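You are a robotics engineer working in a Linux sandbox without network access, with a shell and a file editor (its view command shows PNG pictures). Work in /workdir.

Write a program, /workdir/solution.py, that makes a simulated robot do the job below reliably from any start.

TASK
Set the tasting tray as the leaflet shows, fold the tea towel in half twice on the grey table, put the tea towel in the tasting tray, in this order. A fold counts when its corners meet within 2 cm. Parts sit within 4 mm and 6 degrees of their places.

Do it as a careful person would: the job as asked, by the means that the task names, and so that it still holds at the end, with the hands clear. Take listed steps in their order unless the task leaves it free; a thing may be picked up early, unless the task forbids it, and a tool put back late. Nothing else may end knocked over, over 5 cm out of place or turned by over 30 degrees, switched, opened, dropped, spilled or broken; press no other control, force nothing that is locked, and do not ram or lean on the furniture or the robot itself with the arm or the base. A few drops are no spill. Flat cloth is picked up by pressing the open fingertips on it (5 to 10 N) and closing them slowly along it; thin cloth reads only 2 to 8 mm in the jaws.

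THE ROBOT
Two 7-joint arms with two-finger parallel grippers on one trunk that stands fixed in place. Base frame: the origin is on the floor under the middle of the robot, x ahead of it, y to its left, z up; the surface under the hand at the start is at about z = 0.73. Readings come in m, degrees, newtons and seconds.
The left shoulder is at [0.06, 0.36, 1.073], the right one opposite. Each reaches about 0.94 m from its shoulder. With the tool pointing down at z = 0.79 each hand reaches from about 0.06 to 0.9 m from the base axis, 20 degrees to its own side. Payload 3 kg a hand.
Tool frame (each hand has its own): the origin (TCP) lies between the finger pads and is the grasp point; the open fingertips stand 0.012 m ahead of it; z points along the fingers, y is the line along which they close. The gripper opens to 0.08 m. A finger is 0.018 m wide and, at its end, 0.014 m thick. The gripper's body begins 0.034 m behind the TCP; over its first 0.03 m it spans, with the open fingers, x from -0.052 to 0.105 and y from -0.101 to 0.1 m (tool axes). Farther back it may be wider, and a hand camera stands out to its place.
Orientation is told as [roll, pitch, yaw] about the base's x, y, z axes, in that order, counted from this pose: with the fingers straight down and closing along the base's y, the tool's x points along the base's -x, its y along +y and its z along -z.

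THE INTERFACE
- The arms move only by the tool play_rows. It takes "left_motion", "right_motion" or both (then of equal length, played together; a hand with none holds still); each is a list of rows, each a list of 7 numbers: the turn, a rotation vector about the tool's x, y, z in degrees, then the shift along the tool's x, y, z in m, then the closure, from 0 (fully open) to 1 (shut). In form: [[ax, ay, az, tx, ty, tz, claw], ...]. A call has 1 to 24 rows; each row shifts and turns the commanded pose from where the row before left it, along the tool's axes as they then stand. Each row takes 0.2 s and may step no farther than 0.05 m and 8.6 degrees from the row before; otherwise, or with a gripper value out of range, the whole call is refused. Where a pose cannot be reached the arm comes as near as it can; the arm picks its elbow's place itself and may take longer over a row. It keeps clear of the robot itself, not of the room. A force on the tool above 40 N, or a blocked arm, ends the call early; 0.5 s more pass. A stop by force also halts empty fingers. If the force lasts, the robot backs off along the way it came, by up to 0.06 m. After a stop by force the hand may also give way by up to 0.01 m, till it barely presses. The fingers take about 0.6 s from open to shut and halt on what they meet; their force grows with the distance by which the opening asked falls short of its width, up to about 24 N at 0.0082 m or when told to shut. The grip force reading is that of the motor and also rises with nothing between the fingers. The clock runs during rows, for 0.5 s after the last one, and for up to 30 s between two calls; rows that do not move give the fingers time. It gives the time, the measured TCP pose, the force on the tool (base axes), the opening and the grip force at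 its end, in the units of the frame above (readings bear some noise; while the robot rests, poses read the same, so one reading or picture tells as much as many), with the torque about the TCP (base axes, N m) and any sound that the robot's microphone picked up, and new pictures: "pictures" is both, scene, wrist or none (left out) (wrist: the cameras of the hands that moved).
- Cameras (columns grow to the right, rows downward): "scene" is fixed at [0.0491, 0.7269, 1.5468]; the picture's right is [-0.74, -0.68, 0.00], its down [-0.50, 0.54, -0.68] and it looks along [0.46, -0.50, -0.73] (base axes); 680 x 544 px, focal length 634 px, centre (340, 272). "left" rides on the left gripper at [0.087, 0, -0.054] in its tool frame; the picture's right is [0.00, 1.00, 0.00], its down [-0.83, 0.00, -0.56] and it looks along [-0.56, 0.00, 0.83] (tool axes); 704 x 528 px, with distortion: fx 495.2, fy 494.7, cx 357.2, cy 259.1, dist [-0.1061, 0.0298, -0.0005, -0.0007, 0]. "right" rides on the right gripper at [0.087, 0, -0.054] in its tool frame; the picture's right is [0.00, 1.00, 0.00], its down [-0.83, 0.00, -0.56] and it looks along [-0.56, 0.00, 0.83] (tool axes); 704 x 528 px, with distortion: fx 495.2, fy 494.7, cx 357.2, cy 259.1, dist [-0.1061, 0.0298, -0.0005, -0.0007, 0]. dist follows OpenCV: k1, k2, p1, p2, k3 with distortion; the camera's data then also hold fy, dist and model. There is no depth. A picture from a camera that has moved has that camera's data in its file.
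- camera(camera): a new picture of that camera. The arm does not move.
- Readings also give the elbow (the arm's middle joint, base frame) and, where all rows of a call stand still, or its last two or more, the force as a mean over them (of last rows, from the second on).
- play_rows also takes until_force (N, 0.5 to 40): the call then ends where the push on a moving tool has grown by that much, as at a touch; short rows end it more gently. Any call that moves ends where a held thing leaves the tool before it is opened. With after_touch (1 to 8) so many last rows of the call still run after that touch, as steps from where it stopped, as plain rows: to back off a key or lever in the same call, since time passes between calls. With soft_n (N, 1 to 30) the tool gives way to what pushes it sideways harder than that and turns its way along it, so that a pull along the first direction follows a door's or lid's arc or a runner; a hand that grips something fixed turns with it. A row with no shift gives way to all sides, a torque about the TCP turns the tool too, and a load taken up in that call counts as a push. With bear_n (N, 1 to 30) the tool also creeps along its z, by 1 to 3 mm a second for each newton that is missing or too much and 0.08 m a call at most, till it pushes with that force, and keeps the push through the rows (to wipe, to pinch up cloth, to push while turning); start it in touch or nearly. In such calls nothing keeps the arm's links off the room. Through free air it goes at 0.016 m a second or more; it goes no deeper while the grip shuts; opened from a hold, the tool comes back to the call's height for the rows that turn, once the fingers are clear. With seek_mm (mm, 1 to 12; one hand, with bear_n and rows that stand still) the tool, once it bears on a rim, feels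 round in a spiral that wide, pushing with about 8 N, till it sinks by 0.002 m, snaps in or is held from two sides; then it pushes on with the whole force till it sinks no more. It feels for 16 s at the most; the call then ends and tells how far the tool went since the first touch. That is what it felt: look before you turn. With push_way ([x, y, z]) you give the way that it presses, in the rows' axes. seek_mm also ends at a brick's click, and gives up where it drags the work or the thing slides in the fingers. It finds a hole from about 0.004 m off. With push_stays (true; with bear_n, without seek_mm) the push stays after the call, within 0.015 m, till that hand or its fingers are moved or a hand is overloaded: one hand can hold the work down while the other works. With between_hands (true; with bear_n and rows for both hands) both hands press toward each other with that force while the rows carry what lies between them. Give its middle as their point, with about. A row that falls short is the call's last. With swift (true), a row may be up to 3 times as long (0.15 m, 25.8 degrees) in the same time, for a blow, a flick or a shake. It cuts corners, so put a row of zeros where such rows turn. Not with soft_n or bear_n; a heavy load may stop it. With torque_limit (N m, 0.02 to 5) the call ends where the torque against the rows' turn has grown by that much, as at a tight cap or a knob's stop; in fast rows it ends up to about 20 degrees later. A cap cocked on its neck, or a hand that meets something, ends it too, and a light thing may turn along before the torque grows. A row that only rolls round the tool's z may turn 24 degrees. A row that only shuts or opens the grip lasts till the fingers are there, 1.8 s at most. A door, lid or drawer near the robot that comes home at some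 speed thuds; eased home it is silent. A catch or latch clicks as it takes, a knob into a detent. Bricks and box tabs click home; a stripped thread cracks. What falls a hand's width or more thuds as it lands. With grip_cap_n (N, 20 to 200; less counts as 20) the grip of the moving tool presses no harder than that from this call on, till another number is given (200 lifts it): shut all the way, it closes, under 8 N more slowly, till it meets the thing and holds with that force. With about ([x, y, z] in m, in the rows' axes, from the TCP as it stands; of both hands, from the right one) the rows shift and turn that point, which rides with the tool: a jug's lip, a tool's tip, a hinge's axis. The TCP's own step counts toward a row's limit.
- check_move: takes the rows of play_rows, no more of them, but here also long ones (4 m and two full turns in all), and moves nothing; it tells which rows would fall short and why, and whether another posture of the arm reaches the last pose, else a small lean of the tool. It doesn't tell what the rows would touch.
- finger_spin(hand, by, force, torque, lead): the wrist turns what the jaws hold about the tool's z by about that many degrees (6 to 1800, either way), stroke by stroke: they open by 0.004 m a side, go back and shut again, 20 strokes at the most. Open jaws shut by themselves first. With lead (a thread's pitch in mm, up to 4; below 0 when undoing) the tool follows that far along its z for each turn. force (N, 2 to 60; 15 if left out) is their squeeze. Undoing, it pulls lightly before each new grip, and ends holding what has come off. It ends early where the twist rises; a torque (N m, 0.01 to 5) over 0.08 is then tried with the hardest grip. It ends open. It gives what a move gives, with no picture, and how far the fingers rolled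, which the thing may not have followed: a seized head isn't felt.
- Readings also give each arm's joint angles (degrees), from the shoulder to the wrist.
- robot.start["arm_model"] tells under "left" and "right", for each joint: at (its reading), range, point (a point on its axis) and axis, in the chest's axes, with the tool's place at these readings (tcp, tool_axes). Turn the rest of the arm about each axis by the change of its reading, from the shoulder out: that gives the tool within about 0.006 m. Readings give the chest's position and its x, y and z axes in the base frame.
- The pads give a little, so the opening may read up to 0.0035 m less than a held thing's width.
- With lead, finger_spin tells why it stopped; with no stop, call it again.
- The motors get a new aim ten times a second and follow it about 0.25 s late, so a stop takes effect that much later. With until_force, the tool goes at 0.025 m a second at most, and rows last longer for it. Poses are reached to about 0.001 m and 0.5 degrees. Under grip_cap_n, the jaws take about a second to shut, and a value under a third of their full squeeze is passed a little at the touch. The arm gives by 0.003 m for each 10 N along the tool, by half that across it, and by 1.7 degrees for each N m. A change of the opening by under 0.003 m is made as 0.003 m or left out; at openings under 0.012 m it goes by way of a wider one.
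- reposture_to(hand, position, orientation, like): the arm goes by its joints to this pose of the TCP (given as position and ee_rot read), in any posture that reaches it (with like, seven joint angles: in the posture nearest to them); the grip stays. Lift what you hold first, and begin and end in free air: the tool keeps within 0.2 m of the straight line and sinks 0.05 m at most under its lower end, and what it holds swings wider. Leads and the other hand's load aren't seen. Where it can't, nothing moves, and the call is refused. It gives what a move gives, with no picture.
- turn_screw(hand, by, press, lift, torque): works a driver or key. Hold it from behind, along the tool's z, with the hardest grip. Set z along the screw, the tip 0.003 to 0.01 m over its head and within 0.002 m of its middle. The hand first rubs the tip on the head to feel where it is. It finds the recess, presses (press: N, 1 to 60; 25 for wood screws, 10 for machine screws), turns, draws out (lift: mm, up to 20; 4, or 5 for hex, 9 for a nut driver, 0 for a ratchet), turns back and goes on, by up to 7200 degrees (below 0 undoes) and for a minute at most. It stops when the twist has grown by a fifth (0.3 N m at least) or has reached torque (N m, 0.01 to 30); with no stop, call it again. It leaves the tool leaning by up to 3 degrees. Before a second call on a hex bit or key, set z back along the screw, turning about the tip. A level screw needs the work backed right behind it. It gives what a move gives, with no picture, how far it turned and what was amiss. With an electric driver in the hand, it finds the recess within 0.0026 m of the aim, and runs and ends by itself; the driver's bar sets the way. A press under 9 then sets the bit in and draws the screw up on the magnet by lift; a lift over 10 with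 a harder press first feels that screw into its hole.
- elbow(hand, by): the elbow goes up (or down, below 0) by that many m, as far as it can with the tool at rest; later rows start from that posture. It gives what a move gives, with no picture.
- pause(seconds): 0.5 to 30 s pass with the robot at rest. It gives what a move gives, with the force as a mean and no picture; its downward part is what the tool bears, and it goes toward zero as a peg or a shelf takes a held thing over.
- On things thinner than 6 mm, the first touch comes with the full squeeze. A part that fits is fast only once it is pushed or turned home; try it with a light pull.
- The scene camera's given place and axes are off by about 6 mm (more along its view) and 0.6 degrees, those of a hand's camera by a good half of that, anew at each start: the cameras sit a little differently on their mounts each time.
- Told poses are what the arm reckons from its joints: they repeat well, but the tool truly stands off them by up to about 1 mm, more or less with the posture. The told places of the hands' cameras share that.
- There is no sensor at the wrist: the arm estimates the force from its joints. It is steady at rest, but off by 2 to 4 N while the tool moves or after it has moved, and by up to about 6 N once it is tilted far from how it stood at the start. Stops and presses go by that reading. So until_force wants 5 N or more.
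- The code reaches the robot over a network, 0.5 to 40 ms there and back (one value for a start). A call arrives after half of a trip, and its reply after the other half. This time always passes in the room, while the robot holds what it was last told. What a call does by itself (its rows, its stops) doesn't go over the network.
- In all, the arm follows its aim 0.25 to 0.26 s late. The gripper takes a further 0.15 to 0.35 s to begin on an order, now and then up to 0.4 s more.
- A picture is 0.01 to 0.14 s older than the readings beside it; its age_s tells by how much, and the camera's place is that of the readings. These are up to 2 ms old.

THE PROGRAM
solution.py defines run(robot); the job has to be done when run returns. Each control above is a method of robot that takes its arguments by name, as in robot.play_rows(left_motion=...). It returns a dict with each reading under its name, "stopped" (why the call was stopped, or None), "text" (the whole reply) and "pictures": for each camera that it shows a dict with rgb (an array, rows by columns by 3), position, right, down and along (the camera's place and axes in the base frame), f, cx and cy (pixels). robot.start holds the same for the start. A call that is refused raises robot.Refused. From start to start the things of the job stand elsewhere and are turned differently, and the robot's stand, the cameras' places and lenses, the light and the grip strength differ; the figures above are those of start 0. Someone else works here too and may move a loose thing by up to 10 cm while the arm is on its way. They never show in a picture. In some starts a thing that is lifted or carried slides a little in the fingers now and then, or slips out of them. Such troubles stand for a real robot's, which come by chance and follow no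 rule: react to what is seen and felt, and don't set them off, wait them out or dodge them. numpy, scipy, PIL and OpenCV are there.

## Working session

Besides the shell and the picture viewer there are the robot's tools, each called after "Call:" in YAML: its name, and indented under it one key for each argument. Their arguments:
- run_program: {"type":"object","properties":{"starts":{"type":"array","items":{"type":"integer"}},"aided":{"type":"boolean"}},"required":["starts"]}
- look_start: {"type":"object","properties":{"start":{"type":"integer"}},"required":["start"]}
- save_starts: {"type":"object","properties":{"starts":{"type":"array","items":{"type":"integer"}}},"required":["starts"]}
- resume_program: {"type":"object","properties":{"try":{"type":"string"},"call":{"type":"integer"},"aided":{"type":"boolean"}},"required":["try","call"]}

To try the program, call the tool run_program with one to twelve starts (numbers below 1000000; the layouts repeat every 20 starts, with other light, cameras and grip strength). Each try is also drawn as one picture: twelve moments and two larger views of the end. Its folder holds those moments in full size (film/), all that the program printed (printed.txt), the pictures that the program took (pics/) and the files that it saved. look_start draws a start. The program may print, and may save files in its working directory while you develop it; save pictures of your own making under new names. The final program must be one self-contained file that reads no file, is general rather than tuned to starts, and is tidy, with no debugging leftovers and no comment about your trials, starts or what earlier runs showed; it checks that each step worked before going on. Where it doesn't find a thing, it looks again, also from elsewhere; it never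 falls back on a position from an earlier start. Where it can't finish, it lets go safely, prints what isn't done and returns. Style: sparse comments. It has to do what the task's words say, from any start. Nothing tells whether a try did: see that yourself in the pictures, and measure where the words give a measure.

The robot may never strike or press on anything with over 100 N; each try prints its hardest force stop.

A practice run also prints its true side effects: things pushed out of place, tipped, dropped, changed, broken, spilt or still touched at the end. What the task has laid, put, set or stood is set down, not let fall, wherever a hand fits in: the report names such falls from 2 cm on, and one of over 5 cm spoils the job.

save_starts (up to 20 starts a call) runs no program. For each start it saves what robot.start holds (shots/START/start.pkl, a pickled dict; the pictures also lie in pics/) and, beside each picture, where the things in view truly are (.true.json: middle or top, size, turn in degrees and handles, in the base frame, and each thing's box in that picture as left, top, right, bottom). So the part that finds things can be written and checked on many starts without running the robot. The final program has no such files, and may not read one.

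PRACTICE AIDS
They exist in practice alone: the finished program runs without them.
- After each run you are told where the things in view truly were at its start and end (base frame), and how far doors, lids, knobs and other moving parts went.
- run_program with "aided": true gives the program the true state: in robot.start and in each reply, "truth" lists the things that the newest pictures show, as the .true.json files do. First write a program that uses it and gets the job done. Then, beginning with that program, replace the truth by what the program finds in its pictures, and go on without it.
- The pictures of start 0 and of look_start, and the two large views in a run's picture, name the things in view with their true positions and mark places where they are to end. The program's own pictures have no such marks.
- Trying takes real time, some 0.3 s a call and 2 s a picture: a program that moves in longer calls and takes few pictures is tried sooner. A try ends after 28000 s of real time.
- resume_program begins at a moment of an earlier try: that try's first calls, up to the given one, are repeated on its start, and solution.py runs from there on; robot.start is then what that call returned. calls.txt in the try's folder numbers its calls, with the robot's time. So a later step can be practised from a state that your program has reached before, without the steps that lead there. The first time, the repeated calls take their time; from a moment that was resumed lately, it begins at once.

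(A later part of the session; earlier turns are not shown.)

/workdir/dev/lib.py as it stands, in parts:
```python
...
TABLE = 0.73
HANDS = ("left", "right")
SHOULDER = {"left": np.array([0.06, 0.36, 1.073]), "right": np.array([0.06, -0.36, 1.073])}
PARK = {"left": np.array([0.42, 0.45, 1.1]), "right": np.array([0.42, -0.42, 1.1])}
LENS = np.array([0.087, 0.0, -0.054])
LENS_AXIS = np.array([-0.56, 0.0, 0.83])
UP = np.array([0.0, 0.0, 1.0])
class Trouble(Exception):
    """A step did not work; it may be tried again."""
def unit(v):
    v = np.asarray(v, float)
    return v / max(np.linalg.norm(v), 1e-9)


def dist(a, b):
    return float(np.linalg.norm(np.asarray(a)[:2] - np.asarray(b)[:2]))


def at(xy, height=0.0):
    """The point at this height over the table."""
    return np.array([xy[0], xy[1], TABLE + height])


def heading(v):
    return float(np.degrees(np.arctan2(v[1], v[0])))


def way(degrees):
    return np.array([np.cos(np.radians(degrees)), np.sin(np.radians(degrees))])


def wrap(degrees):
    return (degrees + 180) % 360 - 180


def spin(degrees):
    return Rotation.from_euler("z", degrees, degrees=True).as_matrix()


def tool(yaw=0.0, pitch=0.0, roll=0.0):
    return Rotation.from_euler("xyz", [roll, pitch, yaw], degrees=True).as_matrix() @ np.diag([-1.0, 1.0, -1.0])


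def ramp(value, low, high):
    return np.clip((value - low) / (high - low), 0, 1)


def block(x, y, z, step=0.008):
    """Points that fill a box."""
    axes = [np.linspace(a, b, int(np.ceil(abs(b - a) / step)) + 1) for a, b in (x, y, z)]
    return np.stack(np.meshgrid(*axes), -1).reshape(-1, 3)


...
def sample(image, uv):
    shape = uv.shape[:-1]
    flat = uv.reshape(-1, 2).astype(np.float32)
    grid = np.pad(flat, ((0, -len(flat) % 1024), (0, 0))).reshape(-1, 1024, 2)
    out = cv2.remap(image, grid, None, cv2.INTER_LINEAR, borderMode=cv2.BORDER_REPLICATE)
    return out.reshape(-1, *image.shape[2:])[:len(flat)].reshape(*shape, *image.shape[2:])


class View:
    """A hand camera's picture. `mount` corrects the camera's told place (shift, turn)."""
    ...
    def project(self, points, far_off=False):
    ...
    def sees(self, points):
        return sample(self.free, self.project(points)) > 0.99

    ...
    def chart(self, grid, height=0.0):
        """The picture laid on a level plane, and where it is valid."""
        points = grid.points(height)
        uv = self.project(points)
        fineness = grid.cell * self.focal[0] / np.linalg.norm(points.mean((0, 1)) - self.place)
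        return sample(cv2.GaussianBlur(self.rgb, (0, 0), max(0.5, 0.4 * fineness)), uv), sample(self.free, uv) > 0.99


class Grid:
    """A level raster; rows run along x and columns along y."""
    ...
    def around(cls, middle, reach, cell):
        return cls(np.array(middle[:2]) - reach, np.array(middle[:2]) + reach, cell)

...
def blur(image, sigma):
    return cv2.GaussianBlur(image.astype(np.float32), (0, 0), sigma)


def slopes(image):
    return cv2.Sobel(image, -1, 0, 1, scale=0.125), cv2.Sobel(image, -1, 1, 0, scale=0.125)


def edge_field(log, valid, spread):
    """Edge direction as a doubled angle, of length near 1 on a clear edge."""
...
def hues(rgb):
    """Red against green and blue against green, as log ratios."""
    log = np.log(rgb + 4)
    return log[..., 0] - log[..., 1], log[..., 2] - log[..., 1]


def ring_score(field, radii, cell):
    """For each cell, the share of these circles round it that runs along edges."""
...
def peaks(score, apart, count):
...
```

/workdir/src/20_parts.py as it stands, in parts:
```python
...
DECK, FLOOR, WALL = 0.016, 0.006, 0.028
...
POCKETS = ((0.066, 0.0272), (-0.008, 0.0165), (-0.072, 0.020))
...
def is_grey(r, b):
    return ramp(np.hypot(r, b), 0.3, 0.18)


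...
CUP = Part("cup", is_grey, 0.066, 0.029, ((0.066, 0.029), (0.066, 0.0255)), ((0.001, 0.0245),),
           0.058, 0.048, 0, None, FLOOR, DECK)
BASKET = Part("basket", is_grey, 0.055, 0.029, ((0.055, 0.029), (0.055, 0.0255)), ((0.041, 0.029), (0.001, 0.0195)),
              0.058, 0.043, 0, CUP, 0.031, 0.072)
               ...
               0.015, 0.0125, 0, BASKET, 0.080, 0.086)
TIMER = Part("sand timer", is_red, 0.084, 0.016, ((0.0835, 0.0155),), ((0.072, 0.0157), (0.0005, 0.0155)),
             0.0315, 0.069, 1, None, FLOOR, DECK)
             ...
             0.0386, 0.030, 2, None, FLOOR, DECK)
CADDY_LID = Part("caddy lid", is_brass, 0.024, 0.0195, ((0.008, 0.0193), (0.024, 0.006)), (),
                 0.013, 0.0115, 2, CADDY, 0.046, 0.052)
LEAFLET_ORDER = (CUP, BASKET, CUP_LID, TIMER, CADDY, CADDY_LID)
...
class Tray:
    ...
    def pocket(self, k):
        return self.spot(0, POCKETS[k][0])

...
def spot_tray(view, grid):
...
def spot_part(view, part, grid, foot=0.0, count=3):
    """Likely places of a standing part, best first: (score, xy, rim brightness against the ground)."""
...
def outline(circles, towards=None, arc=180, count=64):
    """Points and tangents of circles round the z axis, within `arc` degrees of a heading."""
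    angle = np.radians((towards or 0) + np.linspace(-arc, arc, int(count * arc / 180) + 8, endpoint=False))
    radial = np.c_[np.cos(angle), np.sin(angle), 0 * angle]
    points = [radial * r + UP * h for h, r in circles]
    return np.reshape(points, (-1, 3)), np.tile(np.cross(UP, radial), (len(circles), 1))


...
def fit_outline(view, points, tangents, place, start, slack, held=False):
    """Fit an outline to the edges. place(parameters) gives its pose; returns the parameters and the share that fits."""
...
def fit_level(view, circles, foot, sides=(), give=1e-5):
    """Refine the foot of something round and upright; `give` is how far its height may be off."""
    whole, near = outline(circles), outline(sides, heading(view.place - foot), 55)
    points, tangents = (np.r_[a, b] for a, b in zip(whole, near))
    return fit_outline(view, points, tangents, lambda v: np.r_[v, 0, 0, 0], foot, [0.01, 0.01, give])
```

View /workdir/view/a.png

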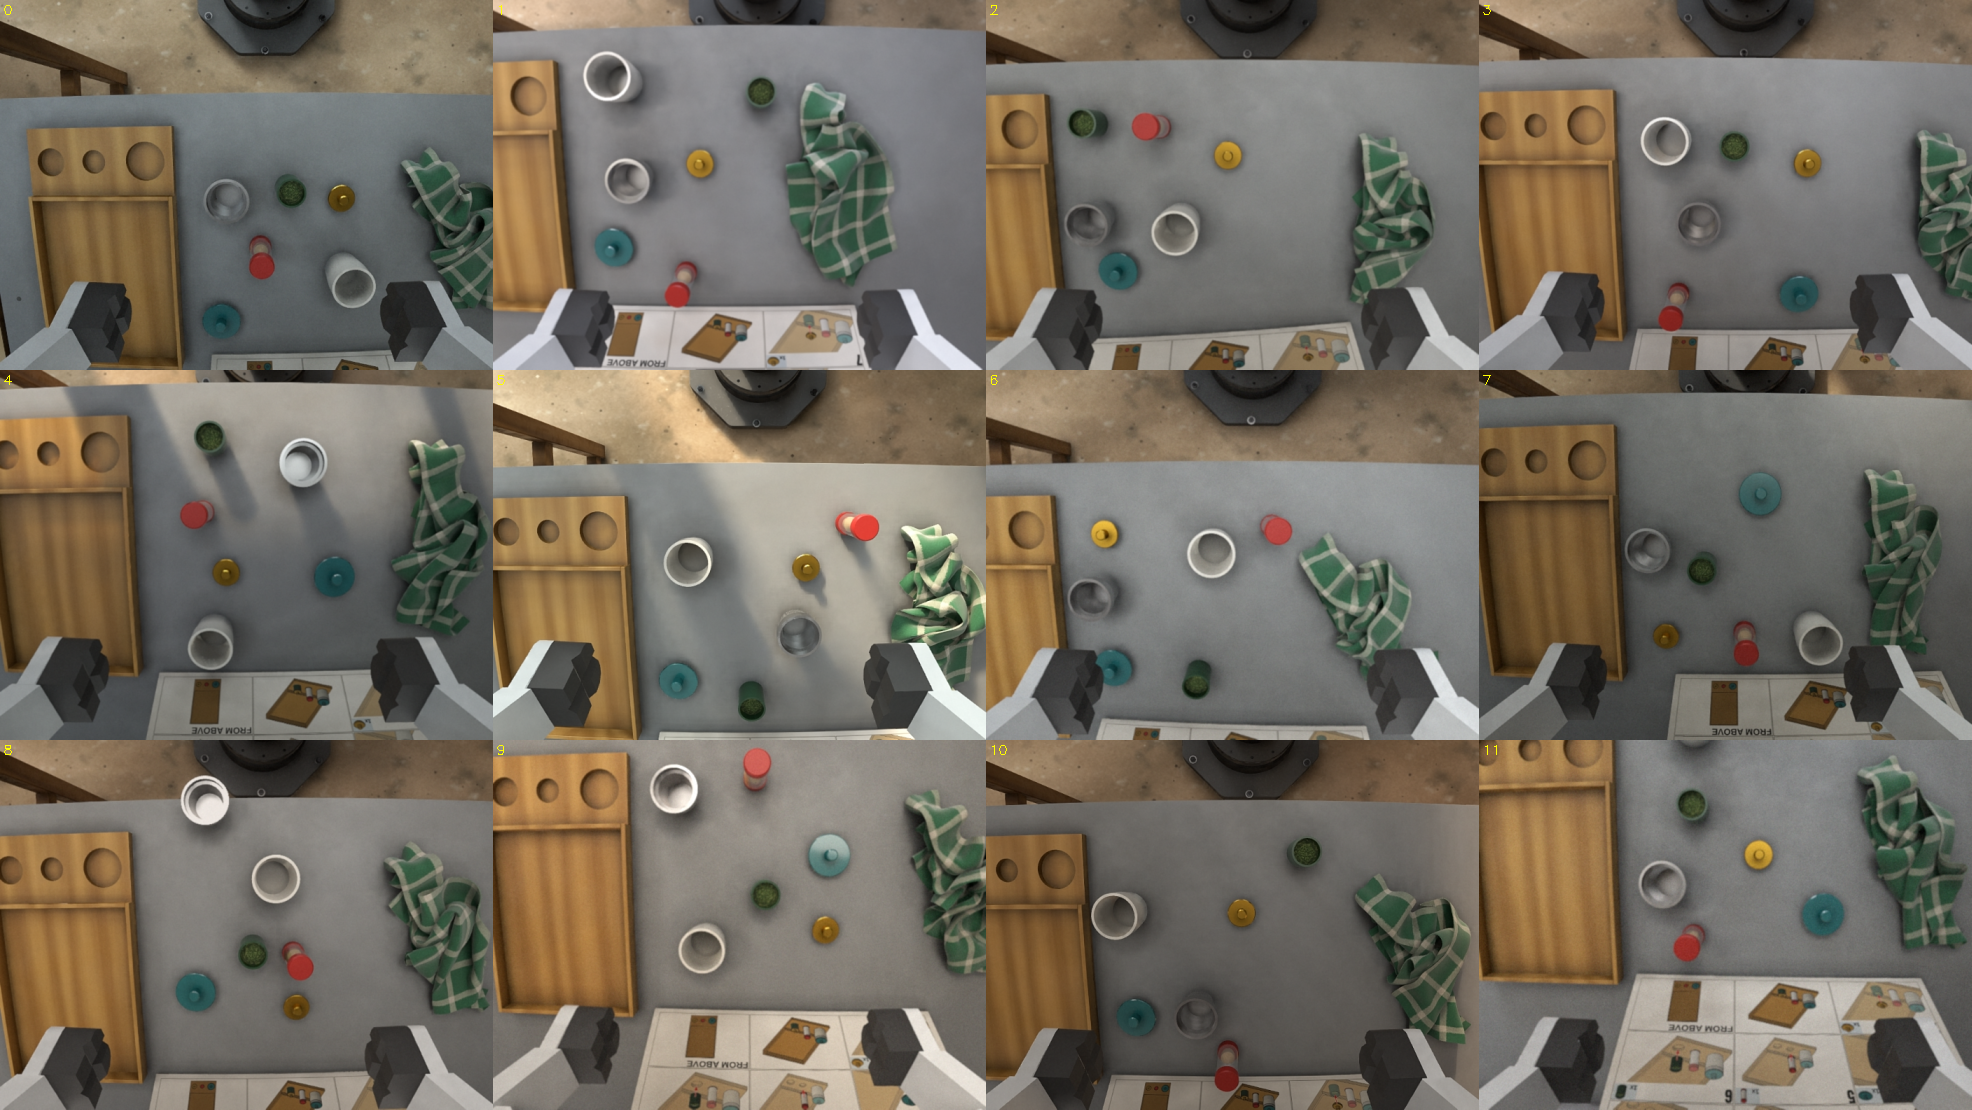

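```bash
cd /workdir; sed -i 's|((0.0835, 0.0155),)|((0.084, 0.0151),)|; s|((0.008, 0.0193), (0.024, 0.006))|((0.008, 0.0191), (0.024, 0.006))|' src/20_parts.py
cat >> src/20_parts.py <<'E'
def fit_pockets(view, tray):
    """The tray as this picture shows it, and the middles of the pockets that were seen."""
    _, guess = max((spot_tray(view, Grid.around(tray.row, 0.16, 0.001)), (0.45, tray)), key=lambda s: s[0])
    seen = {}
    for k, (_, radius) in enumerate(POCKETS):
        if view.sees(at(guess.pocket(k), DECK)):
            foot, share = fit_level(view, [(DECK, radius)], at(guess.pocket(k)))
            if share > 0.6:
                seen[k] = foot + UP * DECK
    if len(seen) < 2:
        return None, seen
    first, last = min(seen), max(seen)
    yaw = heading(seen[first] - seen[last]) - 90
    return Tray(np.mean([p[:2] - POCKETS[k][0] * way(yaw + 90) for k, p in seen.items()], 0), yaw), seen


def fit_mount(sightings, tray, mount):
    """The camera's offset on its mount that makes the pockets agree between views."""
    bearings = [(view, k, (p - view.place) @ view.pose()[1]) for view, seen in sightings for k, p in seen.items()]

    def misfit(v):
        errors = [v[:3] / 0.004, v[3:6] / 0.007]
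        for view, k, bearing in bearings:
            place, axes = view.pose(v[:6])
            q = (at(Tray(v[6:8], v[8]).pocket(k), DECK) - place) @ axes
            errors.append((q[:2] - bearing[:2] * q[2] / bearing[2]) / (0.0002 + 0.0007 * q[2]))
        return np.concatenate(errors)

    fit = least_squares(misfit, np.r_[mount, tray.row, tray.yaw], loss="soft_l1", x_scale=[1e-3] * 8 + [0.1])
    return fit.x[:6], Tray(fit.x[6:8], fit.x[8]), float(np.median(np.abs(fit.fun[6:])))


def straight_edge(evidence, grid, least):
    """The best line running about along y: (x at y = 0, slope), or None."""
    rows, columns = np.nonzero(evidence > 0.1)
    xy, weight = grid.xy(np.c_[rows, columns]), evidence[rows, columns] * grid.cell
    best = (least, None)
    for slope in np.tan(np.radians(np.arange(-30, 30.1, 0.4))):
        bins = np.round((xy[:, 0] - slope * xy[:, 1] + 1) / grid.cell).astype(int)
        votes = np.convolve(np.bincount(bins, weight, 3), np.ones(3), "same")
        if votes.max() > best[0]:
            best = (votes.max(), (votes.argmax() * grid.cell - 1, slope))
    return best[1]


def spot_borders(view, grid):
    """The table's near edge and the leaflet's foot."""
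    rgb, valid = view.chart(grid)
    log, valid = np.log(rgb + 8), cv2.erode(valid.astype(np.uint8), np.ones((15, 5)))
    step = slopes(log)[0]
    crest = np.linalg.norm(step, axis=2)
    crest = ramp(crest, 0.03, 0.07) * (crest >= ndimage.maximum_filter1d(crest, 5, axis=0)) * valid
    soft = blur(log, 1.2)
    before, after, well_before = (np.roll(soft, n, 0) for n in (4, -4, 7))
    grey_before, grey_after = (is_grey(*hues(np.exp(v) - 8)) for v in (before, after))
    paler = ramp(after.mean(2) - np.maximum(before, well_before).mean(2), 0.08, 0.2)
    plain = np.roll(ramp(blur(np.linalg.norm(slopes(soft), axis=0).mean(2), 6), 0.012, 0.007), -25, 0)
    edge = straight_edge(crest * grey_after * plain * ramp(np.linalg.norm(after - before, axis=2), 0.1, 0.2), grid, 0.12)
    x, y, _ = np.moveaxis(grid.points(), -1, 0)
    behind = x > edge[0] + edge[1] * y + 0.15 if edge else True
    return edge, straight_edge(crest * grey_before * grey_after * paler * behind, grid, 0.14)


E
cat > src/30_arms.py <<'E'
# ---------------------------------------------------------------- the arms

def hand_points(width):
    """The hand with its camera, in the tool's axes."""
    tip = block((-0.009, 0.009), (width / 2, width / 2 + 0.014), (-0.005, 0.012))
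    root = block((-0.012, 0.012), (width / 2 + 0.008, width / 2 + 0.026), (-0.034, -0.014))
    return np.r_[tip, root, tip * [1, -1, 1], root * [1, -1, 1],
                 block((-0.026, 0.026), (-0.103, 0.103), (-0.034, -0.034)),
                 block((-0.03, 0.03), (-0.103, 0.103), (-0.11, -0.07), 0.04),
                 block((-0.053, -0.026), (-0.019, 0.019), (-0.08, -0.043), 0.013),
                 block((0.072, 0.112), (-0.016, 0.016), (-0.08, -0.044), 0.014),
                 block((0.03, 0.07), (0, 0), (-0.07, -0.07), 0.02),
                 block((-0.05, 0.05), (-0.05, 0.05), (-0.26, -0.11), 0.05)]


def strain(hand, point, axes):
    """0 where the arm stands easily, over 1 where it cannot stand."""
    reach = point - 0.207 * axes[:, 2] - SHOULDER[hand]
    outward = unit(reach - axes[:, 2] * (reach @ axes[:, 2]))
    span = np.linalg.norm(reach - 0.088 * outward)
    twist = np.degrees(np.arctan2(np.cross(-axes[:, 0], outward) @ axes[:, 2], -axes[:, 0] @ outward))
    inward = twist if hand == "right" else -twist
    return max(0.0, (0.29 - span) / 0.075, (span - 0.64) / 0.07, (-inward - 85) / 28, (inward - 120) / 50)


def between(a, b, t):
    turn = Rotation.from_matrix(a[1].T @ b[1]).as_rotvec()
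    return a[0] + (b[0] - a[0]) * t, a[1] @ Rotation.from_rotvec(turn * t).as_matrix()


class Arms:
    def __init__(self, robot):
        self.robot, self.now = robot, robot.start
        self.opening = {h: 0.08 if self.width(h) > 0.07 else 0.0 for h in HANDS}
        self.mount = {h: np.zeros(6) for h in HANDS}

    def point(self, hand):
        return np.array(self.now[hand + "_position"], float)

    def axes(self, hand):
        roll, pitch, yaw = self.now[hand + "_ee_rot"]
        return tool(yaw, pitch, roll)

    def pose(self, hand):
        return self.point(hand), self.axes(hand)

    def width(self, hand):
        return self.now[hand + "_gripper_width"]

    def force(self, hand):
        return np.array(self.now[hand + "_contact_force"], float)

    def look(self, hand):
        picture = self.robot.camera(camera=hand)["pictures"][hand]
        return View(picture, *self.pose(hand), self.width(hand), self.mount[hand])

    def play(self, rows, **options):
        """Play rows for each hand; returns why they stopped early, if they did."""
        for k in range(0, len(next(iter(rows.values()))), 24):
            motions = {hand + "_motion": some[k:k + 24] for hand, some in rows.items()}
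            self.now = self.robot.play_rows(pictures="none", **motions, **options)
            if self.now["stopped"]:
                return self.now["stopped"]
        return None

    def follow(self, paths, step=0.04, **options):
        """Lead each hand through its (point, axes) poses, in step with the other."""
        last = {hand: self.pose(hand) for hand in paths}
        rows = {hand: [] for hand in paths}
        for goals in zip(*paths.values()):
            legs = {hand: (last[hand], (np.asarray(p, float), axes)) for hand, (p, axes) in zip(paths, goals)}
            count = int(np.ceil(max(max(np.linalg.norm(b[0] - a[0]) / step, 1e-3,
                                        np.degrees(Rotation.from_matrix(a[1].T @ b[1]).magnitude()) / 8)
                                    for a, b in legs.values())))
            for hand, leg in legs.items():
                for k in range(count):
                    (p, axes), (q, turned) = between(*leg, k / count), between(*leg, (k + 1) / count)
                    turn = Rotation.from_matrix(axes.T @ turned).as_rotvec(degrees=True)
                    rows[hand].append([*turn.tolist(), *((q - p) @ axes).tolist(), 1 - self.opening[hand] / 0.08])
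                last[hand] = leg[1]
        return self.play(rows, **options)

    def move(self, hand, point, axes=None, step=0.04, **options):
        return self.follow({hand: [(point, self.axes(hand) if axes is None else axes)]}, step, **options)

    def shift(self, hands, by, step=0.04, **options):
        return self.follow({h: [(self.point(h) + by, self.axes(h))] for h in hands}, step, **options)

    def settle(self, hand, point, axes, step=0.02):
        for _ in range(3):
            stopped = self.move(hand, point, axes, step)
            if stopped or np.linalg.norm(self.point(hand) - point) < 0.0007:
                return stopped
        return None

    def grip(self, hands, opening, rows=1, **options):
        steps = {}
        for hand in hands:
            widths = np.linspace(min(self.width(hand), 0.08), opening, rows + 1)[1:]
            steps[hand] = [[0.0] * 6 + [float(np.clip(1 - w / 0.08, 0, 1))] for w in widths]
            self.opening[hand] = opening
        return self.play(steps, **options)

    def wait(self, seconds):
        self.now = self.robot.pause(seconds=seconds)

    def untangle(self, hand):
        """Near its limits an arm swings the elbow out and keeps it there; bring it back in free air."""
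        joints = self.now[hand + "_joint angles"]
        if abs(joints[2]) > 60 or abs(joints[0]) > 90:
            try:
                self.now = self.robot.reposture_to(hand=hand, position=PARK[hand].tolist(), orientation=[0, 0, 0],
                                                   like=[0, -20, 0, 140, 0, 60, 0])
            except self.robot.Refused:
                pass


class Bench:
    """What is known of the table, and how to move over it."""

    def __init__(self, robot):
        self.arms = Arms(robot)
        self.tray = None
        self.near_edge = None
        self.leaflet = None
        self.loose = {}
        self.seated = []

    def foot_of(self, part):
        return at(self.tray.pocket(part.pocket), part.seat) if part in self.seated else self.loose.get(part)

    def leaflet_x(self, y):
        return self.leaflet[0] + self.leaflet[1] * y

    def room(self, points, without=()):
        """The least gap between these points and the things on the table."""
        height, gaps = points[:, 2] - TABLE, [np.ones(len(points))]
        for part in LEAFLET_ORDER:
            foot = self.foot_of(part)
            if foot is not None and part not in without:
                gaps.append(np.maximum(np.linalg.norm(points[:, :2] - foot[:2], axis=1) - part.radius,
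                                       points[:, 2] - foot[2] - part.height))
        if self.tray and "tray" not in without:
            local = self.tray.local(points)
            gaps.append(np.maximum(self.tray.gap(points), height - np.where(local[:, 0] > 0.04, WALL, DECK)))
        if self.leaflet and self.tray:
            before = (self.leaflet_x(points[:, 1]) + 0.5 * height - points[:, 0]) * 0.89 - 0.004
            gaps.append(np.max([before, height - 0.27, 0.11 - self.tray.local(points)[:, 1]], axis=0))
        return float(np.min(gaps))

    def travel(self, hand, point, axes, load=None, without=(), margin=0.012, step=0.04):
        """Go up, across and down, as low as clears everything."""
        arms = self.arms
        body = hand_points(max(arms.width(hand), arms.opening[hand]))
        body = body if load is None else np.r_[body, load]
        start, goal = arms.pose(hand), (np.asarray(point, float), axes)
        turn = np.degrees(Rotation.from_matrix(start[1].T @ axes).magnitude())
        times = np.linspace(0, 1, int(max(dist(start[0], point) / 0.012, turn / 6)) + 2)
        for level in np.arange(min(start[0][2], goal[0][2]), 1.12, 0.01).tolist() + [1.12]:
            a, b = ((np.r_[p[:2], max(p[2], level)], r) for p, r in (start, goal))
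            if all(self.room(body @ r.T + p, without) > margin for p, r in (between(a, b, t) for t in times)):
                break
        middle = between(a, b, 0.5)
        if abs(wrap(heading(-start[1][:, 0]) - heading(-axes[:, 0])) - heading(-start[1][:, 0]) + heading(-axes[:, 0])) > 1:
            middle = (middle[0], tool())
        path = [a, a] if a[0][2] > start[0][2] + 0.002 else []
        path += [middle, b] + ([b, goal] if b[0][2] > goal[0][2] + 0.002 else [])
        stopped = arms.follow({hand: path}, step)
        if stopped or np.linalg.norm(arms.point(hand) - point) > 0.012:
            raise Trouble(f"the {hand} hand did not arrive ({stopped})")

    def park(self, hand):
        self.travel(hand, PARK[hand], tool())
        self.arms.untangle(hand)

    def viewpoint(self, hand, target, distance, yaw=0.0, pitch=30.0):
        """A pose with the target in the middle of the hand's picture."""
        def cost(pose, change):
            tight = ramp(self.room(hand_points(0.08) @ pose[1].T + pose[0]), 0.03, 0.0)
            return change + 3 * strain(hand, *pose) ** 2 + 9 * tight

        options = []
        for turn in (0, -20, 20):
            for lean in range(-15, 56, 5):
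                axes = tool(yaw + turn, lean)
                pose = (target - axes @ (LENS + distance * LENS_AXIS), axes)
                options.append((cost(pose, abs(lean - pitch) / 30 + abs(turn) / 30), pose))
        return min(options, key=lambda o: o[0])[1]

    def look_at(self, hand, target, distance, yaw=0.0, pitch=30.0):
        self.arms.opening[hand] = 0.08
        self.travel(hand, *self.viewpoint(hand, target, distance, yaw, pitch), margin=0.025, step=0.048)
        return self.arms.look(hand)

    def find_tray(self):
        places = [(0.5, -0.33), (0.42, -0.42), (0.62, -0.3), (0.4, -0.15), (0.6, -0.55), (0.55, 0.0), (0.45, -0.65)]
        for xy in ([self.tray.row] if self.tray else []) + places:
            view = self.look_at("right", at(xy), 0.48)
            score, tray = spot_tray(view, Grid.around(xy, 0.36, 0.001))
            if score > 0.5:
                self.tray = fit_pockets(view, tray)[0] or tray
                return view
        raise Trouble("the tray was not found")

    def note_borders(self, view):
        low = self.tray.spot(0, 0.12) - [0.22, 0]
        edge, leaflet = spot_borders(view, Grid(low, low + [0.7, 0.55], 0.001))
        self.near_edge, self.leaflet = edge or self.near_edge, leaflet or self.leaflet

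    def calibrate(self):
        for _ in range(3):
            views = [self.find_tray()]
            views += [self.look_at("right", at(self.tray.row, DECK), d, yaw, 15) for yaw, d in ((75, 0.24), (0, 0.2), (-75, 0.24))]
            sightings = [(view, fit_pockets(view, self.tray)[1]) for view in views]
            mount, tray, misfit = fit_mount(sightings, self.tray, self.arms.mount["right"])
            note("mount", np.round(mount * 1e3, 1), tray, misfit, [len(s) for _, s in sightings])
            if misfit < 1.5 and sum(len(seen) > 1 for _, seen in sightings) >= 3:
                self.arms.mount["right"], self.tray = mount, tray
                return
        raise Trouble("the views of the tray do not agree")


E
cat > src/40_tray.py <<'E'
# ---------------------------------------------------------------- setting the tray

SEARCH = [np.zeros(2)] + [r * way(a) for r, first in ((0.0016, 0), (0.003, 30)) for a in range(first, 360, 60)]


def frame(point, axes):
    return np.r_[np.c_[axes, point], [[0, 0, 0, 1]]]


def as_pose(matrix):
    return np.r_[matrix[:3, 3], Rotation.from_matrix(matrix[:3, :3]).as_rotvec()]


def part_points(part):
    return outline([(h, part.radius) for h in (0, part.height / 2, part.height)], count=12)[0]


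def grasp_pose(part, foot, yaw, lean):
    """The tool's pose with its pads on the upper end of the part."""
    axes = tool(yaw, lean)
    height = part.tips + 0.012 * np.cos(np.radians(lean)) + 0.008 * abs(np.sin(np.radians(lean)))
    middle = min(height - 0.003, (part.tips + part.height) / 2)
    return foot + UP * middle + axes[:, 2] * (height - middle) / axes[2, 2], axes


class Hold:
    """Where a part sits in the fingers, kept up to date from the hand's camera."""

    def __init__(self, part, hand, view, foot):
        self.part, self.hand = part, hand
        self.towards = heading(view.place - foot)
        self.outline = outline(part.face + part.sides, self.towards, 62, 90)
        self.seat = np.linalg.inv(frame(view.tcp, view.axes)) @ frame(foot, np.eye(3))
        self.level = np.linalg.inv(frame(np.zeros(3), view.axes)) @ frame(np.zeros(3), spin(self.towards))
        start = self.best_of(view, np.linspace(-0.006, 0.006, 13), np.linspace(-0.003, 0.003, 7), [0], [0])
        shift, self.share = self.fit(view, start, [0.004, 0.004, 1e-6, 1e-5])
        self.seat = self.moved(shift)
        self.bias = self.fit(view, np.zeros(4), [0.004, 0.004, 0.004, 0.1])[0]

    def moved(self, v):
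        """The seat after a slide (towards the camera, sideways, up) and a swing between the pads."""
        swing = frame(self.level[:3, :3] @ v[:3], Rotation.from_rotvec([0, v[3], 0]).as_matrix())
        return swing @ self.seat

    def fit(self, view, start, slack):
        hand = frame(view.tcp, view.axes)
        return fit_outline(view, *self.outline, lambda v: as_pose(hand @ self.moved(v)), start, slack, held=True)

    def best_of(self, view, *ranges):
        field = edge_field(view.log, np.ones(view.free.shape, bool), 1.8)
        trials = np.stack(np.meshgrid(*ranges), -1).reshape(-1, 4)
        poses = frame(view.tcp, view.axes) @ np.array([self.moved(v) for v in trials])
        points, tangents = (v[::3] for v in self.outline)
        uv, ahead = (view.project(p @ poses[:, :3, :3].transpose(0, 2, 1) + poses[:, None, :3, 3])
                     for p in (points, points + 0.0005 * tangents))
        across = 2 * np.arctan2(*np.moveaxis(ahead - uv, -1, 0)[::-1])
        score = (sample(field[0], uv) * np.cos(across) - sample(field[1], uv) * np.sin(across)).mean(1)
        return trials[(score - np.abs(trials) @ [2, 2, 2, 0.1]).argmax()]

    def update(self, view):
        now, share = self.fit(view, self.bias, [0.004, 0.004, 0.004, 0.1])
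        if share < self.share - 0.12:
            start = self.best_of(view, np.linspace(-0.006, 0.006, 11), [0], np.linspace(-0.016, 0.003, 17),
                                 np.radians(np.linspace(-24, 24, 21)))
            now, share = max((now, share), self.fit(view, start, [0.004, 0.004, 0.004, 0.1]), key=lambda f: f[1])
        slide = now - self.bias
        note("   hold", np.round(slide * 1e3, 1), round(share, 2), round(self.share, 2))
        if share < 0.4:
            return False
        if abs(slide[2]) > 0.0015 or abs(slide[3]) > 0.025:
            self.seat = self.moved(slide)
        self.seat = self.moved(self.fit(view, np.zeros(4), [0.004, 0.004, 1e-6, 0.01 if self.part.sides else 1e-5])[0])
        return True

    def load(self):
        return part_points(self.part) @ self.seat[:3, :3].T + self.seat[:3, 3]

    def pose_for(self, foot, yaw):
        """The tool's pose that stands the part upright on this point."""
        upright = self.seat[:3, :3].T
        axes = spin(yaw - heading(upright[:, 1]) + 90) @ upright
        return foot - axes @ self.seat[:3, 3], axes

    def mask(self, view):
        corners = view.project(self.load() * 1.05 @ view.axes.T + view.tcp, True)
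        cv2.fillConvexPoly(view.free, cv2.convexHull(corners.astype(np.int32)), 0)


class TraySetter:
    def __init__(self, bench):
        self.bench, self.arms = bench, bench.arms

    def survey(self, wanted):
        """Look over the table until the wanted part is found."""
        bench = self.bench
        spots = [(0.12, 0.27), (0.08, 0.33), (0.14, 0.05), (0.1, 0.48), (0.0, 0.2), (0.22, 0.25), (0.1, -0.15)]
        views = []
        bench.loose.pop(wanted, None)
        for spot in spots:
            views.append(bench.look_at("right", at(bench.tray.spot(*spot)), 0.5, 12 * (len(views) % 2), 30 - 18 * (len(views) % 2)))
            bench.note_borders(views[-1])
            self.note_parts(views[-2:])
            missing = [p for p in LEAFLET_ORDER if bench.foot_of(p) is None]
            if bench.leaflet and wanted not in missing and (not missing or len(views) >= 4):
                return
        if wanted not in bench.loose:
            raise Trouble(f"the {wanted.name} was not found")

    def note_parts(self, views):
        bench = self.bench
        grid = Grid(bench.tray.row - [0.2, 0.3], bench.tray.row + [0.42, 0.7], 0.001)
        taken = [bench.foot_of(p) for p in bench.seated]
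        found = {}
        for part in LEAFLET_ORDER:
            if part in bench.seated:
                continue
            for score, xy, _ in spot_part(views[-1], part, grid, count=4):
                if score > (0.55 if part.colour in (is_grey, is_green) else 0.3) and all(dist(xy, t) > 0.028 for t in taken):
                    if part.colour is is_grey and BASKET not in bench.seated and CUP not in bench.seated:
                        score = self.agreement(views, part, xy)
                    found[part] = max(found.get(part, (0.35, None)), (score, xy), key=lambda f: f[0])
        bench.loose.update({part: at(xy) for part, (_, xy) in found.items() if xy is not None})
        note("  parts", {p.name: (round(s, 2), None if xy is None else xy.round(3).tolist()) for p, (s, xy) in found.items()})

    @staticmethod
    def agreement(views, part, xy):
        """Cup and basket have the same rim; only at its true height does it coincide in two views."""
        if len(views) < 2:
            return 0.0
        (a, here, _), (b, there, _) = (spot_part(v, part, Grid.around(xy, 0.045, 0.0005), count=1)[0] for v in views)
        here, there = (fit_level(v, part.face, at(p))[0] for v, p in zip(views, (here, there)))
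        return float(ramp(min(a, b), 0.2, 0.45) * ramp(dist(here, there), 0.0035, 0.0005))

    def stance(self, hand, part, foot, lean, width, without):
        """The best turn of the hand at this place: (cost, yaw)."""
        body, options = hand_points(width), []
        for yaw in range(-100, 101, 10):
            point, axes = grasp_pose(part, foot, yaw, lean)
            gap = self.bench.room(body @ axes.T + point, without)
            effort = max(strain(hand, point, axes), strain(hand, point + 0.07 * UP, axes))
            options.append((ramp(gap, 0.016, 0.004) + 10 * ramp(gap, 0.004, -0.02) + effort ** 2
                            + 10 * ramp(effort, 0.85, 1.2) + abs(yaw) / 300, yaw))
        return min(options)

    def plan(self, hand, part, goal):
        """(cost, lean, yaw to take it, yaw to put it down); the lean stays, so the part stays upright."""
        foot, options = self.bench.loose[part], []
        for lean in (0, 10, -10, 18, -18, 26):
            take = self.stance(hand, part, foot, lean, min(part.grip + 0.022, 0.08), [part])
            put = self.stance(hand, part, goal, lean, part.grip + 0.012, [part, part.under, part.under and part.under.under])
            options.append((take[0] + put[0] + abs(lean) / 40, lean, take[1], put[1]))
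        return min(options)

    def take(self, hand, part, lean, yaw):
        bench, arms = self.bench, self.arms
        arms.opening[hand] = min(part.grip + 0.022, 0.08)
        point, axes = grasp_pose(part, bench.loose[part], yaw, lean)
        bench.travel(hand, point + 0.075 * UP, axes, margin=0.02)
        view = arms.look(hand)
        score, xy, _ = spot_part(view, part, Grid.around(bench.loose[part], 0.05, 0.0007), count=1)[0]
        foot, share = fit_level(view, part.face, at(xy), part.sides, 0.01)
        note("  close", part.name, round(score, 2), round(share, 2), foot.round(4))
        if score < 0.3 or share < 0.5 or dist(xy, bench.loose[part]) > 0.012 or abs(foot[2] - TABLE) > 0.007:
            raise Trouble(f"the {part.name} is not where it was")
        foot = fit_level(view, part.face, at(xy), part.sides)[0]
        point = grasp_pose(part, foot, yaw, lean)[0]
        stopped = arms.move(hand, np.r_[point[:2], TABLE + part.height + 0.022], axes, 0.025)
        score, xy, _ = spot_part(arms.look(hand), part, Grid.around(foot, 0.04, 0.0007), count=1)[0]
        if stopped or score < 0.15 or dist(xy, foot) > 0.005:
            raise Trouble(f"the {part.name} has moved")
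        if arms.move(hand, point, axes, 0.005, until_force=12) or arms.settle(hand, point, axes):
            raise Trouble(f"the fingers met something at the {part.name}")
        arms.grip([hand], 0.0)
        hold = Hold(part, hand, arms.look(hand), foot)
        note("  grip", arms.width(hand), round(hold.share, 2), (hold.seat[:3, 3] * 1e3).round(1), (hold.bias * 1e3).round(1))
        if abs(arms.width(hand) - part.grip) > 0.004 or hold.share < 0.4:
            raise Trouble(f"the {part.name} is not well in the fingers")
        del bench.loose[part]
        return hold

    def check(self, hold):
        if abs(self.arms.width(hold.hand) - hold.part.grip) > 0.005:
            raise Trouble(f"the {hold.part.name} slipped out")
        view = self.arms.look(hold.hand)
        hold.update(view)
        hold.mask(view)
        return view

    def carry(self, hold, foot, yaw):
        point, axes = hold.pose_for(foot, yaw)
        start = self.arms.point(hold.hand)
        if (hold.load() @ self.arms.axes(hold.hand).T + start)[:, 2].min() < TABLE + 0.008:
            self.arms.move(hold.hand, start + 0.012 * UP, step=0.012)
        self.bench.travel(hold.hand, point, axes, hold.load(), margin=0.007, step=0.03)
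        return self.check(hold)

    def sight(self, view, part):
        """The middle of the opening that the part goes into."""
        tray = self.bench.tray
        if part.under:
            grid = Grid.around(tray.pocket(part.pocket), 0.045, 0.0007)
            score, xy, _ = spot_part(view, part.under, grid, part.under.seat, 1)[0]
            foot, share = fit_level(view, part.under.face, at(xy, part.under.seat))
        else:
            radius = POCKETS[part.pocket][1]
            grid = Grid.around(tray.pocket(part.pocket), radius + 0.016, 0.0007)
            rgb, valid = view.chart(grid, DECK)
            (score, index), = peaks(ring_score(edge_field(np.log(rgb + 8), valid, 0.8), [radius], grid.cell), 1, 1)
            foot, share = fit_level(view, [(DECK, radius)], at(grid.xy(index)))
        note("  sight", round(score, 2), round(share, 2), ((foot[:2] - tray.pocket(part.pocket)) * 1e3).round(1))
        if score < 0.25 or share < 0.5:
            return None
        tray.row = tray.row + foot[:2] - tray.pocket(part.pocket)
        return foot[:2]

    def insert(self, hold, xy, yaw):
        """Try the aim, then a ring round it, until the part sinks in."""
        arms, part, hand = self.arms, hold.part, hold.hand
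        arms.move(hand, *hold.pose_for(at(xy, part.entry + 0.014), yaw), step=0.025)
        for offset in SEARCH:
            self.check(hold)
            above, axes = hold.pose_for(at(xy + offset, part.entry + 0.003), yaw)
            if arms.settle(hand, above, axes, 0.01):
                break
            arms.move(hand, above - 0.007 * UP, axes, 0.0025)
            sunk = above[2] - arms.point(hand)[2] - 0.003
            note("  probe", offset * 1e3, round(sunk * 1e3, 1), arms.force(hand))
            if sunk > 0.0023:
                home = np.r_[arms.point(hand)[:2], above[2] - 0.003 - part.entry + part.seat]
                if arms.point(hand)[2] > home[2] + 0.008:
                    arms.move(hand, home + 0.004 * UP, axes, 0.005, until_force=12)
                arms.move(hand, home - 0.001 * UP, axes, 0.002, until_force=9)
                note("  home", round((arms.point(hand)[2] - home[2]) * 1e3, 1), arms.force(hand))
                if arms.point(hand)[2] < home[2] + 0.002:
                    return
            arms.move(hand, np.r_[arms.point(hand)[:2], above[2]], axes, 0.008)
        raise Trouble(f"the {part.name} does not go in")

    def release(self, hold):
        self.arms.grip([hold.hand], min(hold.part.grip + 0.012, 0.08))
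        self.arms.shift([hold.hand], 0.05 * UP, 0.02)

    def is_seated(self, part):
        bench = self.bench
        goal = at(bench.tray.pocket(part.pocket), part.seat)
        for yaw, pitch in ((0, 15), (-35, 25)):
            view = bench.look_at("right", goal + UP * part.height, 0.18, yaw, pitch)
            score, xy, _ = spot_part(view, part, Grid.around(goal, 0.045, 0.0007), part.seat, 1)[0]
            foot, share = fit_level(view, part.face, at(xy, part.seat), give=0.01)
            note("  seated", part.name, round(score, 2), round(share, 2), ((foot - goal) * 1e3).round(1))
            if score > 0.3 and share > 0.55 and dist(xy, goal) < 0.004 and abs(foot[2] - goal[2]) < 0.0045:
                return True
        return False

    def set_part(self, part):
        bench = self.bench
        self.survey(part)
        goal = at(bench.tray.pocket(part.pocket), part.seat)
        cost, lean, take_yaw, put_yaw = self.plan("right", part, goal)
        note(" plan", part.name, round(cost, 2), lean, take_yaw, put_yaw)
        hold = self.take("right", part, lean, take_yaw)
        aside = way(put_yaw) * (2 * part.radius - 0.005)
        xy = self.sight(self.carry(hold, at(goal[:2] + aside, max(part.entry + 0.018, WALL + 0.01)), put_yaw), part)
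        if xy is None:
            raise Trouble(f"the place for the {part.name} was not seen")
        self.insert(hold, xy, put_yaw)
        self.release(hold)
        bench.seated.append(part)
        if not self.is_seated(part):
            raise Trouble(f"the {part.name} does not sit right")

    def run(self):
        for part in LEAFLET_ORDER:
            self.set_part(part)


E
cat > dev/dbg.py <<'E'
import time as _time
_log = open("log.txt", "w", buffering=1)
_t0 = _time.time()
_arms = []
def note(*a):
    print("%4.0f %4.0f" % (_time.time() - _t0, _arms[0].now["time"] if _arms else 0), *a, file=_log)
np.set_printoptions(suppress=True, linewidth=200)
E
cat > dev/r1.py <<'E'
def run(robot):
    bench = Bench(robot); _arms.append(bench.arms)
    try:
        bench.park("left")
        bench.calibrate()
        TraySetter(bench).run()
        bench.park("right")
        note("DONE", bench.near_edge, bench.leaflet)
    except Trouble as t:
        note("TROUBLE", t)
E
./mk dev/dbg.py dev/r1.py; cat > dev/t3.py <<'E'
import pickle,sys,time
sys.path.insert(0,'/workdir/dev')
from lib import *
np.set_printoptions(precision=1,suppress=True,linewidth=220)
for s in range(12):
    D=pickle.load(open(f'/workdir/runs/004_start{s}/views.pkl','rb'))
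    th={t['name']:t for d in D for t in d[4] if 'centre' in t}
    V=[View(d[1],d[2],d[3],0.08,np.zeros(6)) for d in D]
    tc=np.array(th['tasting tray']['centre'][:2])
    sc,tr=spot_tray(V[0],Grid((0.2,-0.6),(0.85,0.25),0.001))
    S=[(v,fit_pockets(v,tr)[1]) for v in [V[0]]+V[2:6]]
    m,tr,mis=fit_mount(S,tr,np.zeros(6))
    for v in V: v.mount=m
    low=tr.spot(0,0.12)-[0.22,0]
    e,l=spot_borders(V[1],Grid(low,low+[0.7,0.55],0.001))
    lf=th['tasting tray leaflet']['centre']
    print(s,[len(x) for _,x in S],m*1e3,(tr.row-tc+[0.137,0])*1e3,'%.1f %.2f'%(tr.yaw,mis),'edge',e and np.array([e[0]+e[1]*tc[1]-tc[0],e[1]])*1e3,'leaf',l and np.array([l[0]+l[1]*lf[1]-lf[0],l[1]])*1e3)
    o=[]
    for k,(n,p) in enumerate(zip(['tasting cup','infuser basket','cup lid','sand timer','leaf caddy','caddy lid'],LEAFLET_ORDER)):
        tp=np.array(th[n]['centre'][:2]); v=V[6+k]
        c=spot_part(v,p,Grid.around(tp,0.1,0.0008))[0]
        f,sh=fit_level(v,p.face,at(c[1]),p.sides); g,sh=fit_level(v,p.face,at(c[1]),p.sides,0.01)
        o.append(np.r_[f[:2]-tp,g[2]-TABLE]*1e3)
    print('     ',*o)
E
python3 dev/t3.py
```

```text
Traceback (most recent call last):
  File "/workdir/dev/t3.py", line 11, in <module>
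    S=[(v,fit_pockets(v,tr)[1]) for v in [V[0]]+V[2:6]]
          ~~~~~~~~~~~^^^^^^
  File "/workdir/dev/lib.py", line 380, in fit_pockets
    if view.sees(at(guess.pocket(k), DECK)):
       ~~~~~~~~~^^^^^^^^^^^^^^^^^^^^^^^^^^^
  File "/workdir/dev/lib.py", line 120, in sees
    return sample(self.free, self.project(points)) > 0.99
           ~~~~~~^^^^^^^^^^^^^^^^^^^^^^^^^^^^^^^^^
  File "/workdir/dev/lib.py", line 74, in sample
    return out.reshape(-1, *image.shape[2:])[:len(flat)].reshape(*shape, *image.shape[2:])
           ~~~~~~~~~~~~~~~~~~~~~~~~~~~~~~~~~~~~~~~~~~~~~~~~~~~~~^^^^^^^^^^^^^^^^^^^^^^^^^^
TypeError: reshape() takes exactly 1 argument (0 given)
```

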